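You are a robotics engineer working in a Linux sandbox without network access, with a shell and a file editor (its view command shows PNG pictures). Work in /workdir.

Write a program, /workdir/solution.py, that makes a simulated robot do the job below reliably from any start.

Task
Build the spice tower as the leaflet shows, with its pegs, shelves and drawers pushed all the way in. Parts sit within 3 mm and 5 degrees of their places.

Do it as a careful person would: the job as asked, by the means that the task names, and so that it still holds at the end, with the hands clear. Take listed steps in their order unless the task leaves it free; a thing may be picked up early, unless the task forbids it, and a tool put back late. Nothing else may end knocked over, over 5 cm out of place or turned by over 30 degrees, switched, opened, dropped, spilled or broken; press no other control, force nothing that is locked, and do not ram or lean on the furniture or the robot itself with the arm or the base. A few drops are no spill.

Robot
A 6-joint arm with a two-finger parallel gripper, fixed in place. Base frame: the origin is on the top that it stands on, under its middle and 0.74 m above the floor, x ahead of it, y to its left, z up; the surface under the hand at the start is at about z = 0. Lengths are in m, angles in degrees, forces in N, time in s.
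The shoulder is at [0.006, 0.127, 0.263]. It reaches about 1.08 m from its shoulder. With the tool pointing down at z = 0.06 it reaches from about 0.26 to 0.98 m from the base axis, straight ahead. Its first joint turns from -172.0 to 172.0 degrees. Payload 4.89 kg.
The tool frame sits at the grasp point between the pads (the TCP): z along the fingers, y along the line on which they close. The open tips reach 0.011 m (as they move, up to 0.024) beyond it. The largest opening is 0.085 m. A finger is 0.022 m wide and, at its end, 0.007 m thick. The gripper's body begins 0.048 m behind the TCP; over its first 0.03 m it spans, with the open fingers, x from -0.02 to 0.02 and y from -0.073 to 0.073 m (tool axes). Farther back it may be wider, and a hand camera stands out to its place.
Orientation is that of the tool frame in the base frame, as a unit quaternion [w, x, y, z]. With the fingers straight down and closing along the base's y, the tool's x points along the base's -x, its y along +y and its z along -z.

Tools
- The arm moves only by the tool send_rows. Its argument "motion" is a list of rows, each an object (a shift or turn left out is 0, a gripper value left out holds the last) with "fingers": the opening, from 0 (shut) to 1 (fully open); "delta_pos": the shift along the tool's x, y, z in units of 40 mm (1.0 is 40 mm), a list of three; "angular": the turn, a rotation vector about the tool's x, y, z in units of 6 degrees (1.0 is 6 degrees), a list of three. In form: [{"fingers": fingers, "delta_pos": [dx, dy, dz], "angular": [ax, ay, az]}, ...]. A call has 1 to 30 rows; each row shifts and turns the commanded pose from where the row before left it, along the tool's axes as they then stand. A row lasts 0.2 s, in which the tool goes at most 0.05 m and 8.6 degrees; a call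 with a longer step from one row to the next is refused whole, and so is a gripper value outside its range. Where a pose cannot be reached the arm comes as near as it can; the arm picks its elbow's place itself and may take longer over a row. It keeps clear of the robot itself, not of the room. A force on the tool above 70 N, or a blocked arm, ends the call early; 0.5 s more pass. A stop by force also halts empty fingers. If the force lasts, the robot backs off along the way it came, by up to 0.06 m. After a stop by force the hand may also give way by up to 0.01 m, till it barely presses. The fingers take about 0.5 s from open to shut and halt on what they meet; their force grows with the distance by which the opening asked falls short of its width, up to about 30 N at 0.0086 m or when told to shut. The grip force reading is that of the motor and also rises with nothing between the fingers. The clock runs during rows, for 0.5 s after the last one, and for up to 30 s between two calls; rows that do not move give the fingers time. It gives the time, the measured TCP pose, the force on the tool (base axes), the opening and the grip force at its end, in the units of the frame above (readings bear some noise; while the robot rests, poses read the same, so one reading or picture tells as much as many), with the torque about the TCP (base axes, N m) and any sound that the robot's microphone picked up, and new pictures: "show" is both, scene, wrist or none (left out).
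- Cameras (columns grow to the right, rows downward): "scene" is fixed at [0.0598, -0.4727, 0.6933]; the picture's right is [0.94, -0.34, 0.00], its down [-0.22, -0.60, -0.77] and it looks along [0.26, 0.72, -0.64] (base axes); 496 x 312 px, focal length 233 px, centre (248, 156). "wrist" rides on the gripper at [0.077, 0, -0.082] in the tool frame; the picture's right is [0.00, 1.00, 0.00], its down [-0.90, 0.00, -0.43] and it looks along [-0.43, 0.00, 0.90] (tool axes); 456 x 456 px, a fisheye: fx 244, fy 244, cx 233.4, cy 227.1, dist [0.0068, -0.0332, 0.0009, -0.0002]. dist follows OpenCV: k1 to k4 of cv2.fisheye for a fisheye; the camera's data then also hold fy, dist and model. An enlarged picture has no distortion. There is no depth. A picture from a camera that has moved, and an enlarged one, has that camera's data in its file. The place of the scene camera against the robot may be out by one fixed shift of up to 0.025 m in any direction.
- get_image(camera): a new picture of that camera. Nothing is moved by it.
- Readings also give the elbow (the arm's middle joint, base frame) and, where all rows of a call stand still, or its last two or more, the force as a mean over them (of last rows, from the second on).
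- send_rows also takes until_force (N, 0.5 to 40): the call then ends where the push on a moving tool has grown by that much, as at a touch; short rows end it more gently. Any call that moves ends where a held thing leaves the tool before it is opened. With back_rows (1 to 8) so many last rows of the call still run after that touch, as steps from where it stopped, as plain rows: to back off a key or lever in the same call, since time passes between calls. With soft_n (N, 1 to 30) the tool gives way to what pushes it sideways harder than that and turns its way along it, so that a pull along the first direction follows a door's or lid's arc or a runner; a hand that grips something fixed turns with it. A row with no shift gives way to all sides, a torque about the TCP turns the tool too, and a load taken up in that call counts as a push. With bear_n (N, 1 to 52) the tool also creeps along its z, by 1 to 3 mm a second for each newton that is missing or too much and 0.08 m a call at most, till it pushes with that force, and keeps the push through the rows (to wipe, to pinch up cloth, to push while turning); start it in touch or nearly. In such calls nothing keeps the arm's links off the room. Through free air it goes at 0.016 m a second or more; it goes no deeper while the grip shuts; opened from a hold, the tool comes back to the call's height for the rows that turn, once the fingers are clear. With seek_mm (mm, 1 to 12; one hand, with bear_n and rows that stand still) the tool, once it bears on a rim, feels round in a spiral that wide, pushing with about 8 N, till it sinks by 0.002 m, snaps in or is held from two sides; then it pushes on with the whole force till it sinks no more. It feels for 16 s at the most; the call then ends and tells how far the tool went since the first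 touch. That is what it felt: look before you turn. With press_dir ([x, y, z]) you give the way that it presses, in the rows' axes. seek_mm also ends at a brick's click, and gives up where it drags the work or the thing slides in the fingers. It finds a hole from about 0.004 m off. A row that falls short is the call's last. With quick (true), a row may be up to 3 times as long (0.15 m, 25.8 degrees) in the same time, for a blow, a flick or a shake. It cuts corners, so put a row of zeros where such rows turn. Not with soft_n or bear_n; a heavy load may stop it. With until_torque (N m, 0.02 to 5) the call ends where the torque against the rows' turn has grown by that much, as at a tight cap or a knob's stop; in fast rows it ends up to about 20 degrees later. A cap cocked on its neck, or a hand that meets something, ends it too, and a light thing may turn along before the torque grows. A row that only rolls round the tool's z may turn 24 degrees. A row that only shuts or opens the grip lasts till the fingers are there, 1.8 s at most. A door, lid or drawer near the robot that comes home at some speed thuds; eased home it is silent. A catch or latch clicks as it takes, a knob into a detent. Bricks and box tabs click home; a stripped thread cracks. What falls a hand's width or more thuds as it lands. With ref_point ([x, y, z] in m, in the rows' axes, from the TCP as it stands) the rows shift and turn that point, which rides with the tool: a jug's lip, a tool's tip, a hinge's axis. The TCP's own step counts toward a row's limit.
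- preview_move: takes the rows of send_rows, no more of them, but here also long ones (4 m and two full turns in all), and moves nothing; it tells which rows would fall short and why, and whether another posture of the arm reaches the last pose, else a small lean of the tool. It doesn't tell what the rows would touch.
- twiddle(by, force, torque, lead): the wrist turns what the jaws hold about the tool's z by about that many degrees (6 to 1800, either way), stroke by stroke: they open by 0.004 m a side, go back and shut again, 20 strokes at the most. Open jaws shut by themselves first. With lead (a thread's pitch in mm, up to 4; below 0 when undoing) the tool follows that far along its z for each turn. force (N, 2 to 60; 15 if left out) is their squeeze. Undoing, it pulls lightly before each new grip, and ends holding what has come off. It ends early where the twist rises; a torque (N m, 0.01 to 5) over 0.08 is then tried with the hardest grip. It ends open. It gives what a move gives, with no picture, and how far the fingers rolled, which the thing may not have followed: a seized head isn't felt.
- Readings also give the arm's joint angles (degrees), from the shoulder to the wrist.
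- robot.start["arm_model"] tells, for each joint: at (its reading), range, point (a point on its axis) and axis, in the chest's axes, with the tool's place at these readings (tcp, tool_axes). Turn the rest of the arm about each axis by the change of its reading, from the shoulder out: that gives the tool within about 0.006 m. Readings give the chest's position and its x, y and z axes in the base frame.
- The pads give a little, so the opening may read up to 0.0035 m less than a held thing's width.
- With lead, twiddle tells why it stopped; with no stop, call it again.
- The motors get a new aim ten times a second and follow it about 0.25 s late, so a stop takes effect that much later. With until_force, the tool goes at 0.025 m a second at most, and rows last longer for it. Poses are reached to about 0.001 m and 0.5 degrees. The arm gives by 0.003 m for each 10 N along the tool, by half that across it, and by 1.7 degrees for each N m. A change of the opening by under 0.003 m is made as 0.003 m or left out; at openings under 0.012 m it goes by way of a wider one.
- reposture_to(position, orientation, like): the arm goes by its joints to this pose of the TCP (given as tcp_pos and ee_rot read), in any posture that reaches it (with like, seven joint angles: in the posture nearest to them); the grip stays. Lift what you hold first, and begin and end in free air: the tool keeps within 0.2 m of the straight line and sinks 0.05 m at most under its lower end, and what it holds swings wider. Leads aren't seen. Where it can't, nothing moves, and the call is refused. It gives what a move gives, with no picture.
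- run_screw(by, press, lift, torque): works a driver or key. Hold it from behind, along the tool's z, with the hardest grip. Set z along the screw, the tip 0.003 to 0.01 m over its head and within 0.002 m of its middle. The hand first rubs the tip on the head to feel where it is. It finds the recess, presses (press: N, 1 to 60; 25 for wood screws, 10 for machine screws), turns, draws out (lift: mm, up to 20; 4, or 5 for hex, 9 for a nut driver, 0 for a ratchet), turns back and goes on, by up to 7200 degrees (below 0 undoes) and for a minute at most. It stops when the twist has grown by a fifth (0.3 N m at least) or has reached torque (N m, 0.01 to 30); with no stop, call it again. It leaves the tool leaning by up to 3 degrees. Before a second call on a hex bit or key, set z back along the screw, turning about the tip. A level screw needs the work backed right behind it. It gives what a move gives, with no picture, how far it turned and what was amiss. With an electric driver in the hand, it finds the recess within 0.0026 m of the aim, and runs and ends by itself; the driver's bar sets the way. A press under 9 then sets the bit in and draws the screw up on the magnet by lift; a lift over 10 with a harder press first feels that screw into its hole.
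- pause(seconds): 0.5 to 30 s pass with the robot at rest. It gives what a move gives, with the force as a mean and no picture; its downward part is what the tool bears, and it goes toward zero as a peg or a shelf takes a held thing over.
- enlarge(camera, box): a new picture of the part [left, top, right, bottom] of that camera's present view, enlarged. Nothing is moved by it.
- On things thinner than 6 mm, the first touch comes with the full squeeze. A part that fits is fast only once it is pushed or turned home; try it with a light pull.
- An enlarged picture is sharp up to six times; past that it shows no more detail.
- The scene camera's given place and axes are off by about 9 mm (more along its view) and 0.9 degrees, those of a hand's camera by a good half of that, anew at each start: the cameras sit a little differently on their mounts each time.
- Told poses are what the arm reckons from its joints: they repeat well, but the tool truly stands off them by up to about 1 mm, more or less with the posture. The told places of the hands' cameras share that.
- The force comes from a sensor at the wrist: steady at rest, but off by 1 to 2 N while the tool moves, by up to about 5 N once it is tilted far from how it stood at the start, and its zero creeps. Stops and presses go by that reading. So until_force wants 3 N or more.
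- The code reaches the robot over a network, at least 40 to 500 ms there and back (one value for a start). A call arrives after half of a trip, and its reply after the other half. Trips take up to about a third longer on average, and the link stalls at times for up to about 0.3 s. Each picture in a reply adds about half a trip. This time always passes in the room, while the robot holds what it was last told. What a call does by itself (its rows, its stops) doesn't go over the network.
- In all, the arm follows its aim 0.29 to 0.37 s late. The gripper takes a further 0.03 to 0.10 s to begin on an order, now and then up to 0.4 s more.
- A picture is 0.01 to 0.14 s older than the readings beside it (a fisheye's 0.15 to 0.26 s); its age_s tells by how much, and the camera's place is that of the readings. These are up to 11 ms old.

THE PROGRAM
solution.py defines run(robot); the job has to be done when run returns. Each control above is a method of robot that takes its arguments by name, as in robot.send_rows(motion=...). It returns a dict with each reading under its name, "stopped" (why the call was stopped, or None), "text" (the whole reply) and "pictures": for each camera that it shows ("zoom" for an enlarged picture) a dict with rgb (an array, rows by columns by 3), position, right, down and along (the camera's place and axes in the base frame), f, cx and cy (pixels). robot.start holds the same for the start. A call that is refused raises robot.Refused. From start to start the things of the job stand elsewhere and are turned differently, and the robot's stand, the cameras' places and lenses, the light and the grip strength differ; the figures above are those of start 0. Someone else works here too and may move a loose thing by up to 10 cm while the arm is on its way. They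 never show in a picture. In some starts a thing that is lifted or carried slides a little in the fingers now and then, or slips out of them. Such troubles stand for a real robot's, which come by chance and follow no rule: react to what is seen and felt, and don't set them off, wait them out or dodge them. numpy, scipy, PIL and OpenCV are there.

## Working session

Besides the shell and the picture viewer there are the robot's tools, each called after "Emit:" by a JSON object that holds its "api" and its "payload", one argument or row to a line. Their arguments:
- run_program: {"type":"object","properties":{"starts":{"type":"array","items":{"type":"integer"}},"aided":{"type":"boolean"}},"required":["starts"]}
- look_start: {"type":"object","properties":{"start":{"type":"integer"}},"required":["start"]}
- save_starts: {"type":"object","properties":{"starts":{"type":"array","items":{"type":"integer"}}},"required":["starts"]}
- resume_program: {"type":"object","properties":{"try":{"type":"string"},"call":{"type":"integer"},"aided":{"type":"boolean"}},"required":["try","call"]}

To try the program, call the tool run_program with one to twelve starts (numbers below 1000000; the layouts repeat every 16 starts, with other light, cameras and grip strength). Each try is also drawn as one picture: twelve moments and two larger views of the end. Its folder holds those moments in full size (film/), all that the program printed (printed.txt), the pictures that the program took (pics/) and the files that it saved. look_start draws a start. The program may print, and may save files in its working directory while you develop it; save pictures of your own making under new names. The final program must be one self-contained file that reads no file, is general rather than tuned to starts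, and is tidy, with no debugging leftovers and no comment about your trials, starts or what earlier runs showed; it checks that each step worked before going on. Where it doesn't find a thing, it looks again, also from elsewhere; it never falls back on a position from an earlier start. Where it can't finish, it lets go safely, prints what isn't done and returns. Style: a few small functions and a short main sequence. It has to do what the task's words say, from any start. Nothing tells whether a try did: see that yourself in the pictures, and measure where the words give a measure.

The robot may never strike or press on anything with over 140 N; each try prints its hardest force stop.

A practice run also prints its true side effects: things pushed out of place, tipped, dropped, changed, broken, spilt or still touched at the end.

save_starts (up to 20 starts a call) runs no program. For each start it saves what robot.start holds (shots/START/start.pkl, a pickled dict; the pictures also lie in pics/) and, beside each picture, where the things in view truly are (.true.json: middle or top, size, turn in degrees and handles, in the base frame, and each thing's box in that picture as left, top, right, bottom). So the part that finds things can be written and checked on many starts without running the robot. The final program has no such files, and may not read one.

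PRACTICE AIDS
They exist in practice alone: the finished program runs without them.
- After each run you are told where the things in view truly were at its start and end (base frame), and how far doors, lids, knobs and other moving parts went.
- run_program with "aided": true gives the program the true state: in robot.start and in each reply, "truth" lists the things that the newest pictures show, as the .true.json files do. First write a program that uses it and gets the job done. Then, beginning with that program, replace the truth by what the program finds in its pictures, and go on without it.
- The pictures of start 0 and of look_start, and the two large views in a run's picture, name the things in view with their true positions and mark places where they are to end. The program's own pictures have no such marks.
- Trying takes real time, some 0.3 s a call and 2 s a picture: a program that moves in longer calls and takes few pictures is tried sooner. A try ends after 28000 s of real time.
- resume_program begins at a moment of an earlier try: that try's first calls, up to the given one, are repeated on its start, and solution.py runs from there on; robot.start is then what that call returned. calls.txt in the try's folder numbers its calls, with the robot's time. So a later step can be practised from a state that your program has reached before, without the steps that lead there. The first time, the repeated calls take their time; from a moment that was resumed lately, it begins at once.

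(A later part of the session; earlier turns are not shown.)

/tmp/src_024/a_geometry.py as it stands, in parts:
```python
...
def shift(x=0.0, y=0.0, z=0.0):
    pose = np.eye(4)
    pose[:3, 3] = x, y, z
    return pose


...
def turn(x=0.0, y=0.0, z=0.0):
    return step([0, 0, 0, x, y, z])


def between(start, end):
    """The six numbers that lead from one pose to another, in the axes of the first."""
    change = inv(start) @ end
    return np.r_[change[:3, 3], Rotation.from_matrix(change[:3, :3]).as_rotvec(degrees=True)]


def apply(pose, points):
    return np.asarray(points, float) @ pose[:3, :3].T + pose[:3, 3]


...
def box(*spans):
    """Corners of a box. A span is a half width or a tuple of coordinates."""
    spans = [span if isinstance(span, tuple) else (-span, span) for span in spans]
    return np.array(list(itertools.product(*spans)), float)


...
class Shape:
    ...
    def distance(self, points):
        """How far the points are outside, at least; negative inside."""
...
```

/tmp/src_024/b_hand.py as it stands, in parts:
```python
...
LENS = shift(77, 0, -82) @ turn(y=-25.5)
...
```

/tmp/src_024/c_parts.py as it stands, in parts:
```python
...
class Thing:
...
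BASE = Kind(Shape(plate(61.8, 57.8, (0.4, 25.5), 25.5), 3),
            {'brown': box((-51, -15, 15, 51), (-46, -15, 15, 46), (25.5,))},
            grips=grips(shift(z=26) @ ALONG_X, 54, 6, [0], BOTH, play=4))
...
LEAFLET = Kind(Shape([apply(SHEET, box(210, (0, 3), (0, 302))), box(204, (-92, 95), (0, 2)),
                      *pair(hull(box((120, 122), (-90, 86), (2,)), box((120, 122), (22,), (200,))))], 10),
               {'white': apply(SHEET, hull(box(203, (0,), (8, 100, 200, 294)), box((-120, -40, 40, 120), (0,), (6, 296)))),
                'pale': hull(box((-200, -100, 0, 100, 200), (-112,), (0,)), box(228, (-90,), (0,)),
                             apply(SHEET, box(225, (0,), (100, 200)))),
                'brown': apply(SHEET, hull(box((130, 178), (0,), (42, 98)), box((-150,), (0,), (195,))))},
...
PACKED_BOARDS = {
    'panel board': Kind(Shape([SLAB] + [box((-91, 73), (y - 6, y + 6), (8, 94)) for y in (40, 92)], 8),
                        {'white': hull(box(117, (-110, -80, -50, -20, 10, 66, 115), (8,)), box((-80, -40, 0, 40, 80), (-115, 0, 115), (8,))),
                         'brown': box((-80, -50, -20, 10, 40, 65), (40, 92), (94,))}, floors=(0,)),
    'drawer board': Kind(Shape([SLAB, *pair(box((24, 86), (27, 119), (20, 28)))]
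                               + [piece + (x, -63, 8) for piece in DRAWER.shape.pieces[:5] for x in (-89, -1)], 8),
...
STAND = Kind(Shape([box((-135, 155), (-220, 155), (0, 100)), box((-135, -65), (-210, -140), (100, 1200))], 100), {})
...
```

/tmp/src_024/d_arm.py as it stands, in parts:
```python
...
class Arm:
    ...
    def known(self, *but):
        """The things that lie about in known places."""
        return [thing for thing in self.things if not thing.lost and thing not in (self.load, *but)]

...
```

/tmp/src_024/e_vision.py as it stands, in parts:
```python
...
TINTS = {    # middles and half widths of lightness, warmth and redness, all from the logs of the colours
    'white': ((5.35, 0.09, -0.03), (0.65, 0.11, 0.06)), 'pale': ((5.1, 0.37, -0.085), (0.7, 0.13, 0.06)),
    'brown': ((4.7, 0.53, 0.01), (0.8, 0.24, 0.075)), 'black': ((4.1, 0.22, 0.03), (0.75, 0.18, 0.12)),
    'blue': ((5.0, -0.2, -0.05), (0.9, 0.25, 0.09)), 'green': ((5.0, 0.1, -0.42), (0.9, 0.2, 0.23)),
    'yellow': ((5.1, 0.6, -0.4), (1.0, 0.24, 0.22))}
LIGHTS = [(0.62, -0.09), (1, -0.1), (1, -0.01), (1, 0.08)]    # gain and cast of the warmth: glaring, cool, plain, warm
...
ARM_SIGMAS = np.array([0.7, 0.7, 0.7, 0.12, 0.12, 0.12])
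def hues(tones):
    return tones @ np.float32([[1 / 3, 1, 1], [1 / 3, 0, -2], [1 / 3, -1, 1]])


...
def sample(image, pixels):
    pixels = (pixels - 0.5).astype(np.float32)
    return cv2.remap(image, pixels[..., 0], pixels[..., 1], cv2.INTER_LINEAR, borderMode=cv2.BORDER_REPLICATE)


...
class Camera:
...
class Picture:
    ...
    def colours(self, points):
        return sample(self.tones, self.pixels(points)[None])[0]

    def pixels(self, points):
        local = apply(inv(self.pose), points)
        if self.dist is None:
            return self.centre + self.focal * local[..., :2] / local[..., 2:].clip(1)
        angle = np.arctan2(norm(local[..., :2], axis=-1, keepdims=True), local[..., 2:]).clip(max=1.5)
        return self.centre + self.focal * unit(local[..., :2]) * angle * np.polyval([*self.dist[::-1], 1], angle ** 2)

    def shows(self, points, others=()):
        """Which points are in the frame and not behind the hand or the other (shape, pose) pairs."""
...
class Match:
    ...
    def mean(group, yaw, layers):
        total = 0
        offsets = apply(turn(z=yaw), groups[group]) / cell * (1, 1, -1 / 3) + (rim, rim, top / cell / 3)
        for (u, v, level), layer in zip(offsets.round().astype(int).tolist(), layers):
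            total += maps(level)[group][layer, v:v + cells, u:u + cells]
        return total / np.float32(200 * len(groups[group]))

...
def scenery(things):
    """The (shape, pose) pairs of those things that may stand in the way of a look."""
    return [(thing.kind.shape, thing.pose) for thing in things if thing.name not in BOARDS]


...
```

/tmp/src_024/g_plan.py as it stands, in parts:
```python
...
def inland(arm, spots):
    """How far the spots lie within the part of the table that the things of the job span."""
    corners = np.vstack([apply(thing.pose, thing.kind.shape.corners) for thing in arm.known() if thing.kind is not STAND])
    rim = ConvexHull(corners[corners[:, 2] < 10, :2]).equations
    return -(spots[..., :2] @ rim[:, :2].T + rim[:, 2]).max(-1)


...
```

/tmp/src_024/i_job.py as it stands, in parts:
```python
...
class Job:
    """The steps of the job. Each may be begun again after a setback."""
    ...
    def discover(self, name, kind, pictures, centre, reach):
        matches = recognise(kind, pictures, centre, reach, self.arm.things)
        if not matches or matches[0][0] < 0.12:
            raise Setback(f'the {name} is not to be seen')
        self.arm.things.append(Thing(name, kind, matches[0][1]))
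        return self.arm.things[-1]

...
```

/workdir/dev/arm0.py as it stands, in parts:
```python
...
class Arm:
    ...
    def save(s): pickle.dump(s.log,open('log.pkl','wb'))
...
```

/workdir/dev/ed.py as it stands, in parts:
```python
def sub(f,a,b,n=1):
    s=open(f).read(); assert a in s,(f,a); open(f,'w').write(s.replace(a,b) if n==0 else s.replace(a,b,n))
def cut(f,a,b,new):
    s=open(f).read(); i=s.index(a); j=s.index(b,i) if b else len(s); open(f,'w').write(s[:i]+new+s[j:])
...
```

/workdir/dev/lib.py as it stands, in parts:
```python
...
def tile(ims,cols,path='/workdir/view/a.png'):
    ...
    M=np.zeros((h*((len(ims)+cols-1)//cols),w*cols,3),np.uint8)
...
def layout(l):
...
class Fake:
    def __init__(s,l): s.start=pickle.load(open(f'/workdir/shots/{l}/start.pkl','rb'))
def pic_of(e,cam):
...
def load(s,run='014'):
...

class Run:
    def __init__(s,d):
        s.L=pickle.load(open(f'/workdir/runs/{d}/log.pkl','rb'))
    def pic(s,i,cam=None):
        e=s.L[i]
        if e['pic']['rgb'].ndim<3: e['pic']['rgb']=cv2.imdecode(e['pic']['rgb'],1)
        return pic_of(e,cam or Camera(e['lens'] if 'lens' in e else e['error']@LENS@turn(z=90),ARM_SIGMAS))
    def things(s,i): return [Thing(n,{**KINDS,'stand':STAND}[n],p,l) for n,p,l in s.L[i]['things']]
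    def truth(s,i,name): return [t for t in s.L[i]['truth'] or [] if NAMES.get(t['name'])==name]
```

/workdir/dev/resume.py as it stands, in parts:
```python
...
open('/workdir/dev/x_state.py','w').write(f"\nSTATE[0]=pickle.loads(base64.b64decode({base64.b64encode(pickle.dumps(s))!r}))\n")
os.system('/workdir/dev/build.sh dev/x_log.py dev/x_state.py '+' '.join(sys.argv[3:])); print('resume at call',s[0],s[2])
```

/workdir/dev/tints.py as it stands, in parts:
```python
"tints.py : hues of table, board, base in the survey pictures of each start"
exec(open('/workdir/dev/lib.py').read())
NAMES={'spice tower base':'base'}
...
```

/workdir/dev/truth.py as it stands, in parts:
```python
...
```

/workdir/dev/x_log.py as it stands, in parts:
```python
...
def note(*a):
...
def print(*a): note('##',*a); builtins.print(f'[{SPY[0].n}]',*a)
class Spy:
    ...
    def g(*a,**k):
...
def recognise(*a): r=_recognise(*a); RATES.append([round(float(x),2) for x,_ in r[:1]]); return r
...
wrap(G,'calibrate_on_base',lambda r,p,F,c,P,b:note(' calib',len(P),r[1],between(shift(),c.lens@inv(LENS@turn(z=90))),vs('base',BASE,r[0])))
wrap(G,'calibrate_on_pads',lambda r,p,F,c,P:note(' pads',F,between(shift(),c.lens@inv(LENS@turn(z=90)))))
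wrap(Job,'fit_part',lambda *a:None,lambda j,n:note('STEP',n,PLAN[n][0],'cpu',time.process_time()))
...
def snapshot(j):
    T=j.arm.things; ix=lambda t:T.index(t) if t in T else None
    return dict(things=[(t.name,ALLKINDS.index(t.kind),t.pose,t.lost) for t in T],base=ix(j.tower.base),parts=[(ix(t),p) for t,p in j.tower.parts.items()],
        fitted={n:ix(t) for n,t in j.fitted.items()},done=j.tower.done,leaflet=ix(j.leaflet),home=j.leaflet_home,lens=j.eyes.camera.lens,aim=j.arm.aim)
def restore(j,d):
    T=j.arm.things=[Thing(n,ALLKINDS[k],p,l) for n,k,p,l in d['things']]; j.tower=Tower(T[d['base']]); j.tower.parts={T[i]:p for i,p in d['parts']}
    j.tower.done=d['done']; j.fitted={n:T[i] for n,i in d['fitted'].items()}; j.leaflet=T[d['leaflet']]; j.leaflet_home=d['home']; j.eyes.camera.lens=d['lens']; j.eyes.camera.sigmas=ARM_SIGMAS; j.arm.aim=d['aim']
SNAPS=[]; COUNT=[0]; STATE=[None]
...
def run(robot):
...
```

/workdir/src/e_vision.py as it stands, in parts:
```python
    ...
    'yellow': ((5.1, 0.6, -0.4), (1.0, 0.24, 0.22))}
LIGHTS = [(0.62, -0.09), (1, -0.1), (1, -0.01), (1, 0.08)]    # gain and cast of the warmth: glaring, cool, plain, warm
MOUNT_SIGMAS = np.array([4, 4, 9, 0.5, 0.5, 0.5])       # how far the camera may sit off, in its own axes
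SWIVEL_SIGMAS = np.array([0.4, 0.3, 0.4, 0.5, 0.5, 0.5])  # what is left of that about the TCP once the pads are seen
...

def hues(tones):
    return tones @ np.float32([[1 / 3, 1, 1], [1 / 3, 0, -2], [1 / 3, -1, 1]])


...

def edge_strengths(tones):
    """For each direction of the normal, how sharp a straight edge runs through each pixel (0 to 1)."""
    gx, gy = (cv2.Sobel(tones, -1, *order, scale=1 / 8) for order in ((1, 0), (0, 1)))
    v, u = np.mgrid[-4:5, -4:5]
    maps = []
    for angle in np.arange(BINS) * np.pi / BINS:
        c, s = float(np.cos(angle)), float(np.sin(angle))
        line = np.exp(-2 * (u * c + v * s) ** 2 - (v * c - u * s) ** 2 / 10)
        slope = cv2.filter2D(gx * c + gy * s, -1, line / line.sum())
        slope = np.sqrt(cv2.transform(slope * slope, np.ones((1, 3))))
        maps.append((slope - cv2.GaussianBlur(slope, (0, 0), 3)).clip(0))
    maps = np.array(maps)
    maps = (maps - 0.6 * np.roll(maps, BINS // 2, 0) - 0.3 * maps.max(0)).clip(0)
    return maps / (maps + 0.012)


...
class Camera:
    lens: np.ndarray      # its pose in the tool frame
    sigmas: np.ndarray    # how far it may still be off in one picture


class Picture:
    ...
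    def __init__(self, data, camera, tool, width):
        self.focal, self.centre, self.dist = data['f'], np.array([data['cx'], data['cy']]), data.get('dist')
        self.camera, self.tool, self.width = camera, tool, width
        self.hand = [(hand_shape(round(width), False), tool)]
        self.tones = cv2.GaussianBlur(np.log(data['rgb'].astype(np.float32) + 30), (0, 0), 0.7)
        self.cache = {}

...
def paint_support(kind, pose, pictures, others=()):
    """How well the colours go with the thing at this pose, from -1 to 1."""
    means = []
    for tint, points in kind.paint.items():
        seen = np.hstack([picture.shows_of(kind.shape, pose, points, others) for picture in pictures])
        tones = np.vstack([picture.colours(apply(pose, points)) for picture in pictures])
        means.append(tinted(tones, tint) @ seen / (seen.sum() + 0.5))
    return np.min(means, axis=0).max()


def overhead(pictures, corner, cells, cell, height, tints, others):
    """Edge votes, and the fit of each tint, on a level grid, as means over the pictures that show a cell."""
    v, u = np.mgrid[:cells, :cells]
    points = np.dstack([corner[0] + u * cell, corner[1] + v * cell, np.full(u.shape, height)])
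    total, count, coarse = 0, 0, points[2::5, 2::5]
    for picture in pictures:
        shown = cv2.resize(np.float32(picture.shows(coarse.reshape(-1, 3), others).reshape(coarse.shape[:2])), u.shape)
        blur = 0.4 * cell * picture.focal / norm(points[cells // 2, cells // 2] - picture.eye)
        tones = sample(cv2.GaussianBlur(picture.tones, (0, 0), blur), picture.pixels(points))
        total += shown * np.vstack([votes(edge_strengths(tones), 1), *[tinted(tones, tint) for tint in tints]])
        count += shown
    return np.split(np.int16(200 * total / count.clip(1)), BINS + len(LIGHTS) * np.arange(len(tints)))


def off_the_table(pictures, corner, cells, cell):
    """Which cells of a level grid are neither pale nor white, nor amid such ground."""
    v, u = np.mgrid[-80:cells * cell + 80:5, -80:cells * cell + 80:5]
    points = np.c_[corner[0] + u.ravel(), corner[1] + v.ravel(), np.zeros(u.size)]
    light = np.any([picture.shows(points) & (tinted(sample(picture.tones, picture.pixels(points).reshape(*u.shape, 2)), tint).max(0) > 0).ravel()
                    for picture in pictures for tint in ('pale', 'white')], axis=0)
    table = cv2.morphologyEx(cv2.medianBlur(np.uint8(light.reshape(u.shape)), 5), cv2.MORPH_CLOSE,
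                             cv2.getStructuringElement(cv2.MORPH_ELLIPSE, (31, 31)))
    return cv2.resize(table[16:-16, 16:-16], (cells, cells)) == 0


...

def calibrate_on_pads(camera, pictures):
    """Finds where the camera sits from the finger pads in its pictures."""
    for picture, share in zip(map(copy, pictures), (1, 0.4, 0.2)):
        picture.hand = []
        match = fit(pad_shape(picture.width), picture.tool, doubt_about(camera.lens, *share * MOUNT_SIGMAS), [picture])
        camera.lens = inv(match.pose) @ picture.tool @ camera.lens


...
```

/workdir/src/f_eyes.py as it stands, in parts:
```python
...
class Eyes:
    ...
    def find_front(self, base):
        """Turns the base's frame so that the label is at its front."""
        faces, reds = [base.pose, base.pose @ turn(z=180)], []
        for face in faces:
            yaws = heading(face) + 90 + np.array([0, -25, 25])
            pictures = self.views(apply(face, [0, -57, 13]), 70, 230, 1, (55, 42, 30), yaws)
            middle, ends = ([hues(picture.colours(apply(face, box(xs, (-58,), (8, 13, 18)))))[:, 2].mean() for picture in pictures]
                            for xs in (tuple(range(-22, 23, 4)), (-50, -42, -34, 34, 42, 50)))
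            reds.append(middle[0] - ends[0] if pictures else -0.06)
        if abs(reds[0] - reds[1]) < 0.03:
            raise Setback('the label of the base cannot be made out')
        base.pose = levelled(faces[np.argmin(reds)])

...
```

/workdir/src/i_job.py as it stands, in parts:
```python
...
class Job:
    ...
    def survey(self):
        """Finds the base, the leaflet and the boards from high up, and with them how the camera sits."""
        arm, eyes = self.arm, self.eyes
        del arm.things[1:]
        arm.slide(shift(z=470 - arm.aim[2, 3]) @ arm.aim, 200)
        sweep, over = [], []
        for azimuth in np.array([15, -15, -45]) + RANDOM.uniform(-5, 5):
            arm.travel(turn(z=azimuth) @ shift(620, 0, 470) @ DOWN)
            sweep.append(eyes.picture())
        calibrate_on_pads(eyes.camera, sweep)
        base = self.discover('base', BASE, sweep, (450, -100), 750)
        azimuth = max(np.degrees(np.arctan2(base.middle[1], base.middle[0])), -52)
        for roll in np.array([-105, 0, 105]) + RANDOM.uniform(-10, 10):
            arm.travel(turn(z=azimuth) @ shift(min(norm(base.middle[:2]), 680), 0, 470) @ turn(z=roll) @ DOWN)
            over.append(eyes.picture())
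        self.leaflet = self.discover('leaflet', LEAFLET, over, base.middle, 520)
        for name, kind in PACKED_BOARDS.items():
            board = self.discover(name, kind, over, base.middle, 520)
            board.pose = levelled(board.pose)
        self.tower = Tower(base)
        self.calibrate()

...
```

Emit:
{"api": "save_starts", "payload": {
  "starts": [1040,1041,1042,1043,1044,1045,1046,1047,1048,1049,1050,1051,1052,1053,1054,1055,1056,1057,1058,59]
}}

```text
shots/1040: start.pkl, pics/000_scene.true.json, pics/000_wrist.true.json
shots/1041: start.pkl, pics/000_scene.true.json, pics/000_wrist.true.json
shots/1042: start.pkl, pics/000_scene.true.json, pics/000_wrist.true.json
shots/1043: start.pkl, pics/000_scene.true.json, pics/000_wrist.true.json
shots/1044: start.pkl, pics/000_scene.true.json, pics/000_wrist.true.json
shots/1045: start.pkl, pics/000_scene.true.json, pics/000_wrist.true.json
shots/1046: start.pkl, pics/000_scene.true.json, pics/000_wrist.true.json
shots/1047: start.pkl, pics/000_scene.true.json, pics/000_wrist.true.json
shots/1048: start.pkl, pics/000_scene.true.json, pics/000_wrist.true.json
shots/1049: start.pkl, pics/000_scene.true.json, pics/000_wrist.true.json
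shots/1050: start.pkl, pics/000_scene.true.json, pics/000_wrist.true.json
shots/1051: start.pkl, pics/000_scene.true.json, pics/000_wrist.true.json
start 1052: the simulator could not run this start; take another
shots/1053: start.pkl, pics/000_scene.true.json, pics/000_wrist.true.json
shots/1054: start.pkl, pics/000_scene.true.json, pics/000_wrist.true.json
shots/1055: start.pkl, pics/000_scene.true.json, pics/000_wrist.true.json
shots/1056: start.pkl, pics/000_scene.true.json, pics/000_wrist.true.json
shots/1057: start.pkl, pics/000_scene.true.json, pics/000_wrist.true.json
shots/1058: start.pkl, pics/000_scene.true.json, pics/000_wrist.true.json
shots/59: start.pkl, pics/000_scene.true.json, pics/000_wrist.true.json
```

```bash
cd /workdir && cat > dev/lights.py <<'E'
exec(open('/workdir/dev/lib.py').read())
import os
ns=sorted(int(d) for d in os.listdir('/workdir/shots') if os.path.exists(f'/workdir/shots/{d}/start.pkl'))
ns=[n for n in ns if n>=int(sys.argv[1]) or n==59]
ims=[]
for n in sorted(ns,key=lambda n:(n%16,n)):
    s=pickle.load(open(f'/workdir/shots/{n}/start.pkl','rb')); im=cv2.resize(s['pictures']['wrist']['rgb'],(152,152),interpolation=cv2.INTER_AREA).copy()
    cv2.putText(im,str(n),(2,148),0,.45,(255,0,255),1); ims.append(im)
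tile(ims,10)
E
python3 dev/lights.py 1000
```

```text
(no output)
```

View /workdir/view/a.png

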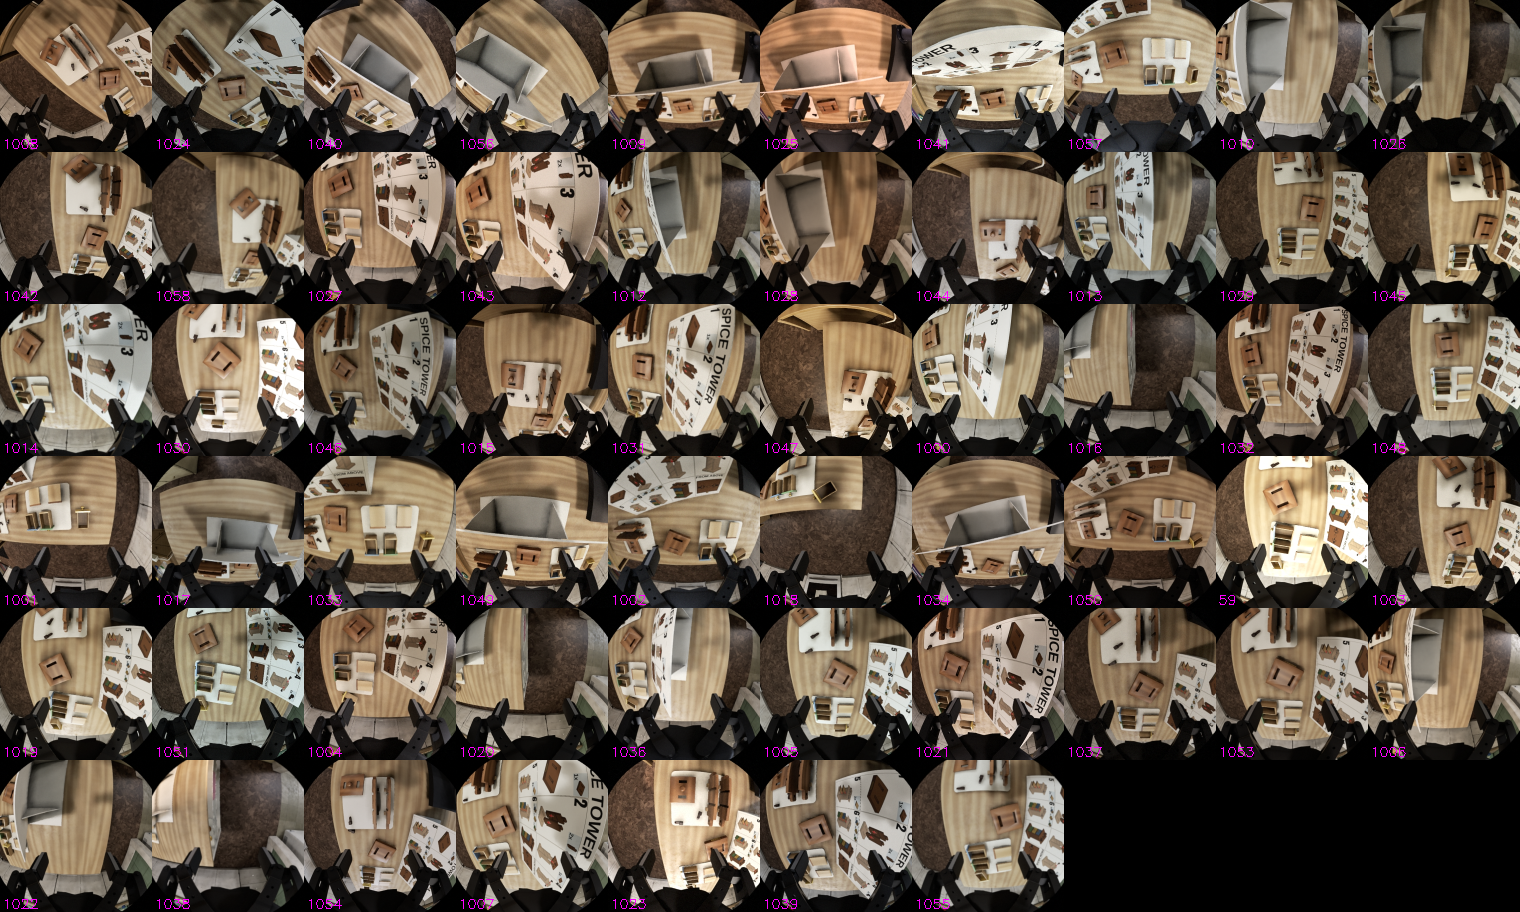

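```bash
cd /workdir && cat > dev/lights2.py <<'E'
exec(open('/workdir/dev/lib.py').read())
import os
ns=sorted(int(d) for d in os.listdir('/workdir/shots') if os.path.exists(f'/workdir/shots/{d}/start.pkl'))
for n in sorted(ns,key=lambda n:(n%16,n)):
    s=pickle.load(open(f'/workdir/shots/{n}/start.pkl','rb'))
    t=json.load(open(f'/workdir/shots/{n}/pics/000_scene.true.json')); t=t if isinstance(t,list) else t.get('things',t)
    d={}
    for u in t: d.setdefault(u['name'],[]).append(u)
    f=lambda k:' '.join(f"({u['centre'][0]*1000:.0f},{u['centre'][1]*1000:.0f},{u['yaw']:.0f})" for u in d.get(k,[]))
    if n%16 in (0,1,2,9): print(n%16,n,np.array(s['tcp_pos']),'base',f('spice tower base'),'top',f('tower top'),'yel',f('yellow spice drawer'),'peg',f('locking peg'))
E
python3 dev/lights2.py
```

```text
0 0 [0.5  0.33 0.33] base (617,32,-81) top (465,-281,-28) yel (962,284,-72) peg (616,-110,-63) (546,-176,-171)
0 1008 [ 0.49 -0.15  0.33] base (617,32,-81) top (465,-281,-28) yel (962,284,-72) peg (616,-110,-63) (546,-176,-171)
0 1024 [0.45 0.02 0.25] base (617,32,-81) top (465,-281,-28) yel (962,284,-72) peg (616,-110,-63) (546,-176,-171)
0 1040 [0.38 0.21 0.33] base (617,32,-81) top (465,-281,-28) yel (962,284,-72) peg (616,-110,-63) (546,-176,-171)
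0 1056 [0.46 0.38 0.28] base (617,32,-81) top (465,-281,-28) yel (962,284,-72) peg (616,-110,-63) (546,-176,-171)
1 1 [ 0.55 -0.09  0.31] base (386,-520,-76) top (530,-832,-31) yel (494,-100,98) peg (469,-704,-40) (487,-637,93)
1 1009 [ 0.04 -0.5   0.32] base (386,-520,-76) top (530,-832,-31) yel (494,-100,98) peg (469,-704,-40) (487,-637,93)
1 1025 [ 0.06 -0.46  0.31] base (386,-520,-76) top (530,-832,-31) yel (494,-100,98) peg (469,-704,-40) (487,-637,93)
1 1041 [ 0.16 -0.55  0.27] base (386,-520,-76) top (530,-832,-31) yel (494,-100,98) peg (469,-704,-40) (487,-637,93)
1 1057 [ 0.4  -0.38  0.29] base (386,-520,-76) top (530,-832,-31) yel (494,-100,98) peg (469,-704,-40) (487,-637,93)
2 2 [ 0.52 -0.25  0.31] base (467,-460,164) top (112,-543,136) yel (856,-585,25) peg (355,-420,-166) (305,-522,67)
2 1010 [ 0.56 -0.06  0.26] base (467,-460,164) top (112,-543,136) yel (856,-585,25) peg (355,-420,-166) (305,-522,67)
2 1026 [0.52 0.03 0.29] base (467,-460,164) top (112,-543,136) yel (856,-585,25) peg (355,-420,-166) (305,-522,67)
2 1042 [ 0.31 -0.55  0.28] base (467,-460,164) top (112,-543,136) yel (856,-585,25) peg (355,-420,-166) (305,-522,67)
2 1058 [ 0.12 -0.62  0.32] base (467,-460,164) top (112,-543,136) yel (856,-585,25) peg (355,-420,-166) (305,-522,67)
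9 9 [0.63 0.04 0.25] base (386,-461,81) top (540,-740,90) yel (499,-17,-88) peg (509,-535,-54) (515,-626,-128)
9 1001 [ 0.47 -0.04  0.33] base (386,-461,81) top (540,-740,90) yel (499,-17,-88) peg (509,-535,-54) (515,-626,-128)
9 1017 [ 0.03 -0.56  0.33] base (386,-461,81) top (540,-740,90) yel (499,-17,-88) peg (509,-535,-54) (515,-626,-128)
9 1033 [ 0.37 -0.24  0.26] base (386,-461,81) top (540,-740,90) yel (499,-17,-88) peg (509,-535,-54) (515,-626,-128)
9 1049 [ 0.16 -0.43  0.26] base (386,-461,81) top (540,-740,90) yel (499,-17,-88) peg (509,-535,-54) (515,-626,-128)
```

```bash
cd /workdir && cat > dev/lights2.py <<'E'
exec(open('/workdir/dev/lib.py').read())
import os
ns=sorted(int(d) for d in os.listdir('/workdir/shots') if os.path.exists(f'/workdir/shots/{d}/start.pkl'))
out=[]
for n in ns:
    j=Job(Fake(n)); p=j.eyes.first; T=layout(n%16); g={t.name:t for t in T}
    j.arm.things+=T
    pts=box(tuple(range(0,1100,15)),tuple(range(-900,500,15)),(0,)); pts=pts[inland(j.arm,pts)>0]
    near=np.min([t.kind.shape.distance(apply(inv(t.pose),pts)) for t in T],0)>15
    pts=pts[near]; pts=pts[p.shows(pts,scenery(T))]
    b=apply(g['base'].pose,BASE.paint['brown']); b=b[p.shows(b,scenery([g['leaflet']]))]
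    w=np.vstack([apply(g['drawer board'].pose,box((0,105,-105),(30,60,90,110),(8,))),apply(g['panel board'].pose,box(117,(-110,-80,-50,-20,10,66,115),(8,)))]); w=w[p.shows(w,scenery(T))]
    m=lambda q:np.median(hues(p.colours(q)),0) if len(q)>3 else np.full(3,np.nan)
    out.append([n,*m(pts),*m(b),*m(w)])
out=np.array(out); np.save('/tmp/lights.npy',out)
for lo,hi in ((0,100),(1000,2000)):
    o=out[(out[:,0]>=lo)&(out[:,0]<hi)]; print(len(o)); print(np.nanpercentile(o[:,1:],(0,10,50,90,100),axis=0))
for k in (1,2,3):
    o=out[np.argsort(np.nan_to_num(out[:,k],nan=np.nanmedian(out[:,k])))]; print(o[:3]); print(o[-3:])
E
python3 dev/lights2.py
```

```text
17
[[ 5.01  0.21 -0.13  4.66  0.26 -0.06  4.81  0.01 -0.07]
 [ 5.03  0.26 -0.12  4.74  0.31 -0.04  5.31  0.02 -0.05]
 [ 5.19  0.35 -0.09  4.95  0.51 -0.01  5.41  0.08 -0.04]
 [ 5.35  0.38 -0.06  5.16  0.57  0.04  5.63  0.12 -0.02]
 [ 5.42  0.39 -0.04  5.27  0.61  0.06  5.65  0.2  -0.01]]
56
[[ 4.86  0.23 -0.13  4.61  0.23 -0.03  5.16 -0.01 -0.08]
 [ 4.97  0.28 -0.1   4.69  0.37 -0.02  5.27  0.03 -0.06]
 [ 5.14  0.35 -0.08  4.87  0.5   0.01  5.43  0.09 -0.03]
 [ 5.25  0.45 -0.05  5.03  0.62  0.05  5.5   0.16 -0.  ]
 [ 5.38  0.55  0.01  5.34  0.78  0.1   5.54  0.28  0.03]]
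[[1046.      4.86    0.39   -0.09    4.61    0.51    0.      5.17    0.13   -0.05]
 [1050.      4.9     0.46   -0.04    4.64    0.59    0.05    5.31    0.16   -0.02]
 [1032.      4.92    0.46   -0.05    4.69    0.6     0.05    5.31    0.17   -0.03]]
[[1047.      5.38    0.24   -0.06    4.83    0.52   -0.03    5.19    0.27   -0.06]
 [  59.      5.41    0.35   -0.13    5.27    0.46   -0.06    5.64    0.04   -0.04]
 [  12.      5.42    0.31   -0.1      nan     nan     nan    5.65    0.02   -0.01]]
[[   7.      5.21    0.21   -0.08    5.06    0.34   -0.01    5.41    0.01   -0.04]
 [1044.      5.26    0.23   -0.04    5.2     0.23    0.      5.21    0.11   -0.01]
 [1047.      5.38    0.24   -0.06    4.83    0.52   -0.03    5.19    0.27   -0.06]]
[[1043.      5.16    0.48   -0.06    4.91    0.66    0.02    5.36    0.22   -0.02]
 [1028.      5.      0.5    -0.05    4.74    0.7     0.04     nan     nan     nan]
 [1025.      5.24    0.55    0.01    4.87    0.78    0.1     5.49    0.28    0.03]]
[[   4.      5.26    0.26   -0.13    5.16    0.3    -0.04    5.39    0.09   -0.07]
 [  59.      5.41    0.35   -0.13    5.27    0.46   -0.06    5.64    0.04   -0.04]
 [1045.      5.13    0.42   -0.13    4.79    0.65   -0.03    5.51    0.13   -0.06]]
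[[1040.      5.22    0.29   -0.04    4.97    0.42    0.05    5.42    0.06    0.  ]
 [1021.      5.01    0.41   -0.02    4.76    0.55    0.08    5.28    0.14    0.01]
 [1025.      5.24    0.55    0.01    4.87    0.78    0.1     5.49    0.28    0.03]]
```

```bash
cd /workdir && cat dev/ed.py dev/spots.py dev/holds.py dev/sum.py dev/r.sh
```

```text
def sub(f,a,b,n=1):
    s=open(f).read(); assert a in s,(f,a); open(f,'w').write(s.replace(a,b) if n==0 else s.replace(a,b,n))
def cut(f,a,b,new):
    s=open(f).read(); i=s.index(a); j=s.index(b,i) if b else len(s); open(f,'w').write(s[:i]+new+s[j:])
A,B,C,D,E,F,G,H,I=sorted(__import__('glob').glob('/workdir/src/[a-i]_*.py'))
"replays the logged close looks: spots.py run..."
exec(open('/workdir/dev/lib.py').read())
import re
def cases(run):
    R=Run(run); seen={}
    for line in open(f'/workdir/runs/{run}/log.txt'):
        m=re.match(r'\[\d+ p(\d+) t\d+\]\s+spot (.+?) (True|False) \[.*?\] \[(.*?)\]',line)
        if not m or m[2]=='leaflet': continue
        i=int(m[1]); name=m[2]; place=np.array(m[4].split(),float); idx=[k for k in (i-1,i) if R.L[k]['tag']=='spot']
        key=(name,*(place//30)); seen[key]=seen.get(key,0)+1
        if seen[key]>2 or not idx: continue
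        T=[t for t in R.things(i) if not t.lost]
        tr=[t for k in idx for t in R.truth(k,name) if abs(np.array(t['centre'])*1000-place)[:2].max()<48 and not any(u.name==name and norm(u.middle-np.array(t['centre'])*1000)<15 for u in T)]
        yield R,idx,name,place,T,tr[0] if tr else None
if __name__=='__main__':
  for run in sys.argv[1:]:
    good={}; bad={}
    for R,idx,name,place,T,tr in cases(run):
        P=[R.pic(k) for k in idx]; kind=KINDS[name]; r=recognise(kind,P,place,45,T)
        if not r:
            if tr: good.setdefault(name,[]).append(f'NONE@{idx[-1]}')
            continue
        pt=paint_support(kind,r[0][1],P,scenery(T)); s=f"{r[0][0]*100:.0f}/{pt*10:.0f}"
        if tr:
            d=norm(apply(r[0][1],kind.shape.middle)-np.array(tr['centre'])*1000); dt=abs(np.degrees(np.arccos(r[0][1][2,2].clip(-1,1)))-tr['tilt'])
            good.setdefault(name,[]).append(s+(f'(d{d:.0f} t{dt:.0f}@{idx[-1]})' if d>3.5 or dt>2.2 else ''))
        else: bad.setdefault(name,[]).append(s)
    print(run,'TRUE',' | '.join(k[:6]+' '+' '.join(v) for k,v in good.items()),'\n   FALSE',' | '.join(k[:6]+' '+' '.join(sorted(v,key=lambda s:-int(s.split('/')[0]))[:6]) for k,v in bad.items()))
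"holds.py kind tag run... : replays in-hand / between-finger fits"
exec(open('/workdir/dev/lib.py').read())
np.set_printoptions(precision=1,suppress=True,linewidth=200)
class Stub: pass
def cases(name,tag,runs):
    for d in runs:
        R=Run(d)
        for i,e in enumerate(R.L):
            if e['tag']!=tag: continue
            T=R.things(i)
            if tag=='measure_hold':
                if not e['load'] or name not in e['load']: continue
                c=[t for t in T if t.name==e['load']]; t=Thing(e['load'],c[0].kind,e['T']@e['hold'])
            else:
                t=min((t for t in T if t.name not in('stand',*BOARDS)),key=lambda t:min(norm(apply(t.pose@g.pose,[0,0,0])-e['T'][:3,3]) for g in t.kind.grips))
                if name not in t.name: continue
            tr=R.truth(i,t.name)
            if not tr: continue
            yield d,i,R,e,T,t,tr
def err(t,pose,tr):
    m=apply(pose,t.kind.shape.middle); u=min(tr,key=lambda u:norm(np.array(u['centre'])*1000-m))
    return np.r_[m-np.array(u['centre'])*1000,np.degrees(np.arccos(np.clip(pose[2,2],-1,1)))-u['tilt']]
def limited(R,i,t):
    p=R.pic(i); k=4.5/(p.focal/norm(t.middle-p.eye))
    if k>=1: return p
    e=R.L[i]; d=dict(e['pic']); n=round(456*k); k=n/456
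    d['rgb']=cv2.resize(d['rgb'],(n,n),interpolation=cv2.INTER_AREA); d['f']*=k; d['cx']*=k; d['cy']*=k
    return pic_of({**e,'pic':d},p.camera)
def stub(R,i,e,T,t):
    arm=Stub(); arm.pose=e['T']; arm.width=e['w']; arm.hold=e['hold']; arm.load=t if e['load'] else None
    arm.known=lambda *but:[u for u in T if not u.lost and u not in but and not (u.name==t.name and norm(u.middle-t.middle)<30) and u.name!=e['load']]
    eyes=Eyes.__new__(Eyes); eyes.arm=arm; p=limited(R,i,t); eyes.picture=lambda *a:p
    return arm,eyes
if __name__=='__main__' and len(sys.argv)>2:
    _f=fit; S=[]
    def fit(*a): m=_f(*a); S.append(round(100*m.support)); return m
    name,tag=sys.argv[1:3]; out=[]
    for d,i,R,e,T,t,tr in cases(name,tag,sys.argv[3:]):
        arm,eyes=stub(R,i,e,T,t); S.clear()
        if tag=='measure_hold': ok=eyes.measure_hold(); pose=arm.pose@arm.hold
        else:
            try: eyes.confirm(t); ok=True
            except Setback: ok=False
            pose=t.pose
        x=err(t,pose,tr); out.append((max(S),norm(x[:3])))
        if not ok or norm(x[:3])>2.3 or abs(x[3])>2.5: print(d,i,ok,S,x)
    print(len(out),'support pct',np.percentile([o[0] for o in out],[0,10,50,90]),'err',np.percentile([o[1] for o in out],[50,90,100]))
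"sum.py NNN [start...] : anomalies of the runs"
exec(open('/workdir/dev/lib.py').read())
import re
np.set_printoptions(precision=1,suppress=True,linewidth=200)
MID={'side':[0,0,91.5],'top':[0,0,19],'peg':[0,0,9],'shelf':[0,0,0]}
def verdict(R):
    last={}
    for e in R.L[-14:]:
        for t in e['truth'] or []:
            n=NAMES.get(t['name']); c=np.array(t['centre'])*1000
            last[n]=[u for u in last.get(n,[]) if norm(np.array(u['centre'])*1000-c)>25]+[t]
    if 'base' not in last: return 'no truth'
    b=last['base'][-1]; Bp=shift(*np.array(b['centre'][:2])*1000)@turn(z=b['yaw']); out=[]
    for n,k,pl in PLAN:
        want=apply(pl,MID.get(n,[0,-1,23]))
        d=min((apply(inv(Bp),np.array(t['centre'])*1000)-want for t in last.get(n,[])),key=norm,default=np.full(3,99.))
        out.append(f'{n[:2]}{norm(d):.1f}' if norm(d)<2.3 else f'{n.upper()}{d.round(1)}')
    return ' '.join(out)
v='-v' in sys.argv; args=[a for a in sys.argv[1:] if a!='-v']
for d in sorted(glob.glob(f'/workdir/runs/{args[0]}_start*'),key=lambda d:int(d.split('start')[1])):
    if args[1:] and d.split('start')[1] not in args[1:]: continue
    lines=open(d+'/log.txt').read().split('\n'); out=[]; ctx=''; low={}
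    for l in lines:
        m=re.match(r'\[(\d+) p(-?\d+) t(\d+)\]\s+(\S+)(.*)',l)
        if not m:
            if l.strip(): out.append(l[:150])
            continue
        k,rest=m[4],m[5]; bad=False
        if k in('insert','push_home','lay_down','take'): ctx=k
        e=re.search(r'err\[(.*?)\]',rest); err=norm(np.array(e[1].split(),float)) if e else 0
        f=re.search(r'\[(.*?)\]',rest); sup=max([float(x) for x in re.findall(r'-?[\d.]+',f[1])],default=0) if f and k in('confirm','hold','tower','inspect') else 99
        if k in('##','stop','logfail'): bad=True
        elif k=='spot': bad='True' not in rest or err>4.5
        elif k=='discover': low['d'+rest.split()[0][:2]]=re.search(r'\[(.*?)\]',rest)[1]; bad=err>12
        elif k=='calib': bad=float(rest.split()[1])>2.5 or err>3
        elif k in('confirm','hold','tower','inspect'):
            bad=err>(4.2 if v else 5) or sup<24; low[k[:4]]=min(low.get(k[:4],99),int(sup))
        elif k=='ease' and ctx=='insert':
            Fs=[norm(np.array(x.split(),float)) for x in re.findall(r'\[(.*?)\]',rest.split('F')[1])]
            bad=max(Fs,default=0)>2 or float(rest.split()[0].replace('EXC','9'))>2; rest=rest.split('off')[0]+str(np.array(Fs))
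        if bad: out.append(f'  [{m[1]} p{m[2]}] {k}'+re.sub(r'\s+',' ',rest)[:125])
    print('==',d.split('/')[-1],lines[-2][:40],'regrips',sum(' lay_down' in l for l in lines),'pushes',sum(' push_home' in l for l in lines),' '.join(f'{k}{x}' for k,x in low.items())); print('  ',verdict(Run(d.split('/')[-1])))
    n=60 if v else 9
    print('\n'.join(out[:n])+(f'\n  ... {len(out)-n} more' if len(out)>n else ''))
# r.sh run from to [width]
awk -v a=$2 -v b=$3 '{n=substr($1,2)+0; if(n>=a&&n<=b) print}' runs/$1/log.txt | sed 's/  */ /g; s/\.\([ ]\|\]\)/\1/g' | cut -c1-${4:-150}
```

```bash
cd /workdir && python3 - <<'E'
exec(open('dev/ed.py').read())
cut(E,"LIGHTS = [","MOUNT_SIGMAS","""LIGHTS = [(0.62, -0.09), (1, -0.1), (1, -0.01), (1, 0.08)]    # share and cast of the warmth: glaring, cool, plain, warm
HUES = np.float32([[1 / 3, 1, 1], [1 / 3, 0, -2], [1 / 3, -1, 1]])    # turns tones into lightness, warmth and redness
""")
cut(E,"def hues(tones):","def edge_strengths","""def toned(colours):
    return np.log(np.float32(colours) + 30)


def colour_of(hue):
    return np.exp(hue @ inv(HUES)) - 30


def tinted(tones, tint, gains):
    \"\"\"How well the tones go with the tint under each of the lights, from -1 to 1. They may be cut off at white.\"\"\"
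    middle, widths = np.float32(TINTS[tint])
    fits = []
    for share, cast in LIGHTS:
        own = toned(gains * colour_of(middle * (1, share, 1) + (0.4 * (1 - share), cast, 0.2 * cast)))
        cut_off = (own + (tones - own).max(-1, keepdims=True) - toned(255)).clip(0)
        fits.append(3.5 - 3 * norm((tones + cut_off - own) @ HUES / widths, axis=-1))
    return np.clip(fits, -1, 1)


""")
sub(E,"""    lens: np.ndarray      # its pose in the tool frame
    sigmas: np.ndarray    # how far it may still be off in one picture
""","""    lens: np.ndarray             # its pose in the tool frame
    sigmas: np.ndarray           # how far it may still be off in one picture
    gains: tuple = (1, 1, 1)     # how much brighter than usual its red, green and blue are
""")
sub(E,"np.log(data['rgb'].astype(np.float32) + 30)","toned(data['rgb'])")
sub(E,"tinted(tones, tint) @ seen","tinted(tones, tint, pictures[0].camera.gains) @ seen")
sub(E,"*[tinted(tones, tint) for tint in tints]","*[tinted(tones, tint, picture.camera.gains) for tint in tints]")
cut(E,"    light = np.any([picture.shows(points)","    table = cv2.morph","""    light = False
    for picture, tint in itertools.product(pictures, ('pale', 'white')):
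        tones = sample(picture.tones, picture.pixels(points).reshape(*u.shape, 2))
        light |= picture.shows(points).reshape(u.shape) & (tinted(tones, tint, picture.camera.gains).max(0) > 0)
""")
sub(E,"np.uint8(light.reshape(u.shape))","np.uint8(light)")
sub(E,"def calibrate_on_pads","""def calibrate_on_table(camera, pictures):
    \"\"\"Finds the camera's colour gains from the table, which is the commonest pale thing in the pictures.\"\"\"
    points = box(tuple(range(100, 900, 15)), tuple(range(-900, 500, 15)), (0,))
    seen = np.vstack([picture.colours(points[picture.shows(points)]) for picture in pictures]) @ HUES
    hue = usual = np.array(TINTS['pale'][0])
    for spread in np.linspace(1, 0.5, 8):
        hue = np.average(seen, 0, np.exp(-norm((seen - hue) / (0.4, 0.16, 0.1) / spread, axis=1) ** 2))
    camera.gains = colour_of(hue) / colour_of(usual)


def calibrate_on_pads""")
sub(F,"[hues(picture.colours(apply(face, box(xs, (-58,), (8, 13, 18)))))[:, 2].mean() for","[(picture.colours(apply(face, box(xs, (-58,), (8, 13, 18)))) @ HUES)[:, 2].mean() for")
sub(I,"        calibrate_on_pads(eyes.camera, sweep)\n","        calibrate_on_table(eyes.camera, sweep)\n        calibrate_on_pads(eyes.camera, sweep)\n")
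sub('dev/lib.py',"class Run:\n    def __init__(s,d):\n        s.L=pickle.load(open(f'/workdir/runs/{d}/log.pkl','rb'))\n","""def hues(t): return t@HUES
class Run:
    def __init__(s,d,mult=None):
        s.L=pickle.load(open(f'/workdir/runs/{d}/log.pkl','rb')); s.mult=mult; s.gains=np.ones(3)
        if s.L and s.L[0]['tag']=='': c=Camera(None,None); calibrate_on_table(c,[s.pic(i) for i in range(3)]); s.gains=c.gains
""")
sub('dev/lib.py',"""        if e['pic']['rgb'].ndim<3: e['pic']['rgb']=cv2.imdecode(e['pic']['rgb'],1)
        return pic_of(e,cam or Camera(e['lens'] if 'lens' in e else e['error']@LENS@turn(z=90),ARM_SIGMAS))""","""        if e['pic']['rgb'].ndim<3:
            e['pic']['rgb']=cv2.imdecode(e['pic']['rgb'],1)
            if s.mult is not None: e['pic']['rgb']=(e['pic']['rgb']*np.array(s.mult)).clip(0,255).astype(np.uint8)
        return pic_of(e,cam or Camera(e['lens'] if 'lens' in e else e['error']@LENS@turn(z=90),ARM_SIGMAS,s.gains))""")
sub('dev/x_log.py',"lens=j.eyes.camera.lens,aim","lens=j.eyes.camera.lens,gains=j.eyes.camera.gains,aim")
sub('dev/x_log.py',"j.eyes.camera.sigmas=ARM_SIGMAS;","j.eyes.camera.sigmas=ARM_SIGMAS; j.eyes.camera.gains=d.get('gains',(1,1,1));")
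sub('dev/x_log.py',"note(' pads',F,","note(' pads',F,np.array(c.gains)*100,")
E
cat > dev/surv.py <<'E'
"surv.py run... : replays the survey with gains; ratings best-true/best-false"
exec(open('/workdir/dev/lib.py').read())
MULTS={'':None,'over':(1.5,1.5,1.5),'pink':(1.15,0.97,0.85),'cyan':(0.85,1,1.1),'dark':(.6,.6,.6)}
for a in sys.argv[1:]:
    d,*m=a.split(':'); R=Run(d,MULTS[m[0] if m else '']); g={t.name:t for t in layout(int(d.split('start')[1])%16)}
    out=[]; known=[Thing('stand',STAND,shift())]
    for name,kind,idx,c,r in [('base',BASE,(0,1,2),(450,-100),750),('leaflet',LEAFLET,(3,4,5),g['base'].middle,520)]+[(n,k,(3,4,5),g['base'].middle,520) for n,k in PACKED_BOARDS.items()]:
        P=[R.pic(i) for i in idx]
        for p in P: p.camera.lens=R.L[3]['lens']
        res=recognise(kind,P,c,r,known); ok=[norm((q-g[name].pose)[:2,3])<30 and (name=='base' or abs(between(q,g[name].pose)[5])<10) for _,q in res]
        out.append(f"{name[:5]} {max([x for (x,_),o in zip(res,ok) if o],default=0)*100:.0f}/{max([x for (x,_),o in zip(res,ok) if not o],default=0)*100:.0f}")
        known.append(Thing(name,kind,g[name].pose))
    print(a,R.gains,*out,flush=True)
E
(python3 dev/surv.py 024_start{59,62,50,58,48,49,51,52,55} > /tmp/o1 & python3 dev/surv.py 024_start57{,:over,:pink,:cyan,:dark} 024_start60{,:over} 024_start62:{over,cyan} > /tmp/o2; wait); cat /tmp/o1 /tmp/o2
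```

```text
024_start59 [1.5  1.65 1.75] base 51/34 leafl 0/27 panel 0/18 drawe 37/19
024_start62 [1.2  1.34 1.53] base 53/24 leafl 53/15 panel 40/24 drawe 40/15
024_start50 [0.76 0.76 0.75] base 52/29 leafl 55/18 panel 37/25 drawe 36/25
024_start58 [0.93 0.85 0.78] base 49/30 leafl 54/2 panel 43/26 drawe 45/21
024_start48 [1.04 1.01 0.97] base 43/26 leafl 58/5 panel 42/31 drawe 41/16
024_start49 [1.15 1.14 1.12] base 49/26 leafl 54/8 panel 40/17 drawe 39/16
024_start51 [0.93 0.92 0.92] base 50/28 leafl 54/11 panel 37/21 drawe 34/22
024_start52 [1.03 1.07 1.09] base 47/26 leafl 50/8 panel 31/17 drawe 36/20
024_start55 [1.06 1.08 1.09] base 47/28 leafl 55/11 panel 36/27 drawe 38/22
024_start57 [1.11 1.09 1.1 ] base 47/28 leafl 58/24 panel 40/22 drawe 40/26
024_start57:over [1.43 1.38 1.36] base 47/21 leafl 56/15 panel 39/29 drawe 39/19
024_start57:pink [1.27 1.05 0.93] base 47/28 leafl 58/19 panel 40/22 drawe 40/26
024_start57:cyan [0.94 1.09 1.2 ] base 47/27 leafl 58/24 panel 40/22 drawe 40/26
024_start57:dark [0.66 0.64 0.65] base 46/27 leafl 58/24 panel 39/23 drawe 40/25
024_start60 [1.07 1.1  1.16] base 53/25 leafl 55/18 panel 38/20 drawe 44/26
024_start60:over [1.5  1.54 1.62] base 53/28 leafl 51/13 panel 38/29 drawe 43/21
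024_start62:over [1.54 1.81 2.12] base 53/23 leafl 0/17 panel 0/18 drawe 29/18
024_start62:cyan [1.01 1.32 1.66] base 53/21 leafl 53/12 panel 40/19 drawe 35/14
```

```bash
cd /workdir && sed -i "s/matches\[0\]\[0\] < 0.12/matches[0][0] < PLAIN/" src/i_job.py && python3 - <<'E'
exec(open('dev/ed.py').read())
sub('dev/spots.py',"    R=Run(run); seen={}","    run,*m=run.split(':'); R=Run(run,MULTS[m[0] if m else '']); seen={}")
sub('dev/lib.py',"def hues(t)","MULTS={'':None,'over':(1.5,1.5,1.5),'pink':(1.15,0.97,0.85),'cyan':(0.85,1,1.1),'dark':(.6,.6,.6)}\ndef hues(t)")
E
time (python3 dev/spots.py 024_start{57,57:over,62,50,49} > /tmp/o1 & python3 dev/spots.py 024_start{60,60:over,58,48,52:over} > /tmp/o2; wait); cat /tmp/o1 /tmp/o2
```

```text
024_start57 TRUE top 56/10 | side 54/9 47/9 49/7 | peg 53/6 54/6 55/5 51/8 | shelf 47/7 49/9 | blue d 45/9 45/8 | green  44/7 | yellow 52/10 43/5 | base 45/10 60/9 
   FALSE 
024_start57:over TRUE top 57/9 | side 55/9 50/7(d52 t0@17) 56/7(d53 t0@63) | peg 54/4 46/1 55/3 51/5 | shelf 47/8 49/9 | blue d 45/6 44/7 | green  44/6 | yellow 53/10 42/7 | base 46/9 60/5 
   FALSE 
024_start62 TRUE top 52/9 | side 53/8 51/9 | peg 59/9 55/6 58/8 45/1 48/3 44/-1 53/6 | shelf 50/2 49/5 | blue d 43/7 41/6 | green  39/9 43/7 | yellow 41/2 37/10 | base 48/10 57/9 57/7 
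   FALSE peg 46/3 41/1 32/-0
024_start60 TRUE top 53/10 | side 53/9 51/9 | peg 50/10 60/8 | shelf 54/8 55/8 | blue d 47/5 | green  46/8 | yellow 47/5 | base 50/10 53/9 
   FALSE 
024_start60:over TRUE top 53/9 | side 54/8 52/8 | peg 51/8 60/7 | shelf 52/8 53/3 | blue d 47/7 | green  47/8 | yellow 47/9 | base 51/8 53/3 
   FALSE 
024_start58 TRUE top 56/9 | side 52/10 51/9 | peg 60/9 45/5 59/9 | shelf 47/9 52/9 | blue d 41/8 | green  41/7 | yellow 45/8 | base 49/10 56/9 
   FALSE 
024_start48 TRUE top 52/10 50/9 52/10 | side 56/8 48/8 | peg 51/8 49/4 54/4 51/5 40/1 | shelf 47/9 50/8 | blue d 47/8 | green  43/6 36/9 | yellow 38/5 | base 50/9 54/9 
   FALSE Traceback (most recent call last):
  File "/workdir/dev/spots.py", line 19, in <module>
    P=[R.pic(k) for k in idx]; kind=KINDS[name]; r=recognise(kind,P,place,45,T)
                                    ~~~~~^^^^^^
KeyError: 'tower'
Traceback (most recent call last):
  File "/workdir/dev/spots.py", line 19, in <module>
    P=[R.pic(k) for k in idx]; kind=KINDS[name]; r=recognise(kind,P,place,45,T)
                                    ~~~~~^^^^^^
KeyError: 'tower'

real	4m0.427s
user	7m28.149s
sys	0m1.168s
```

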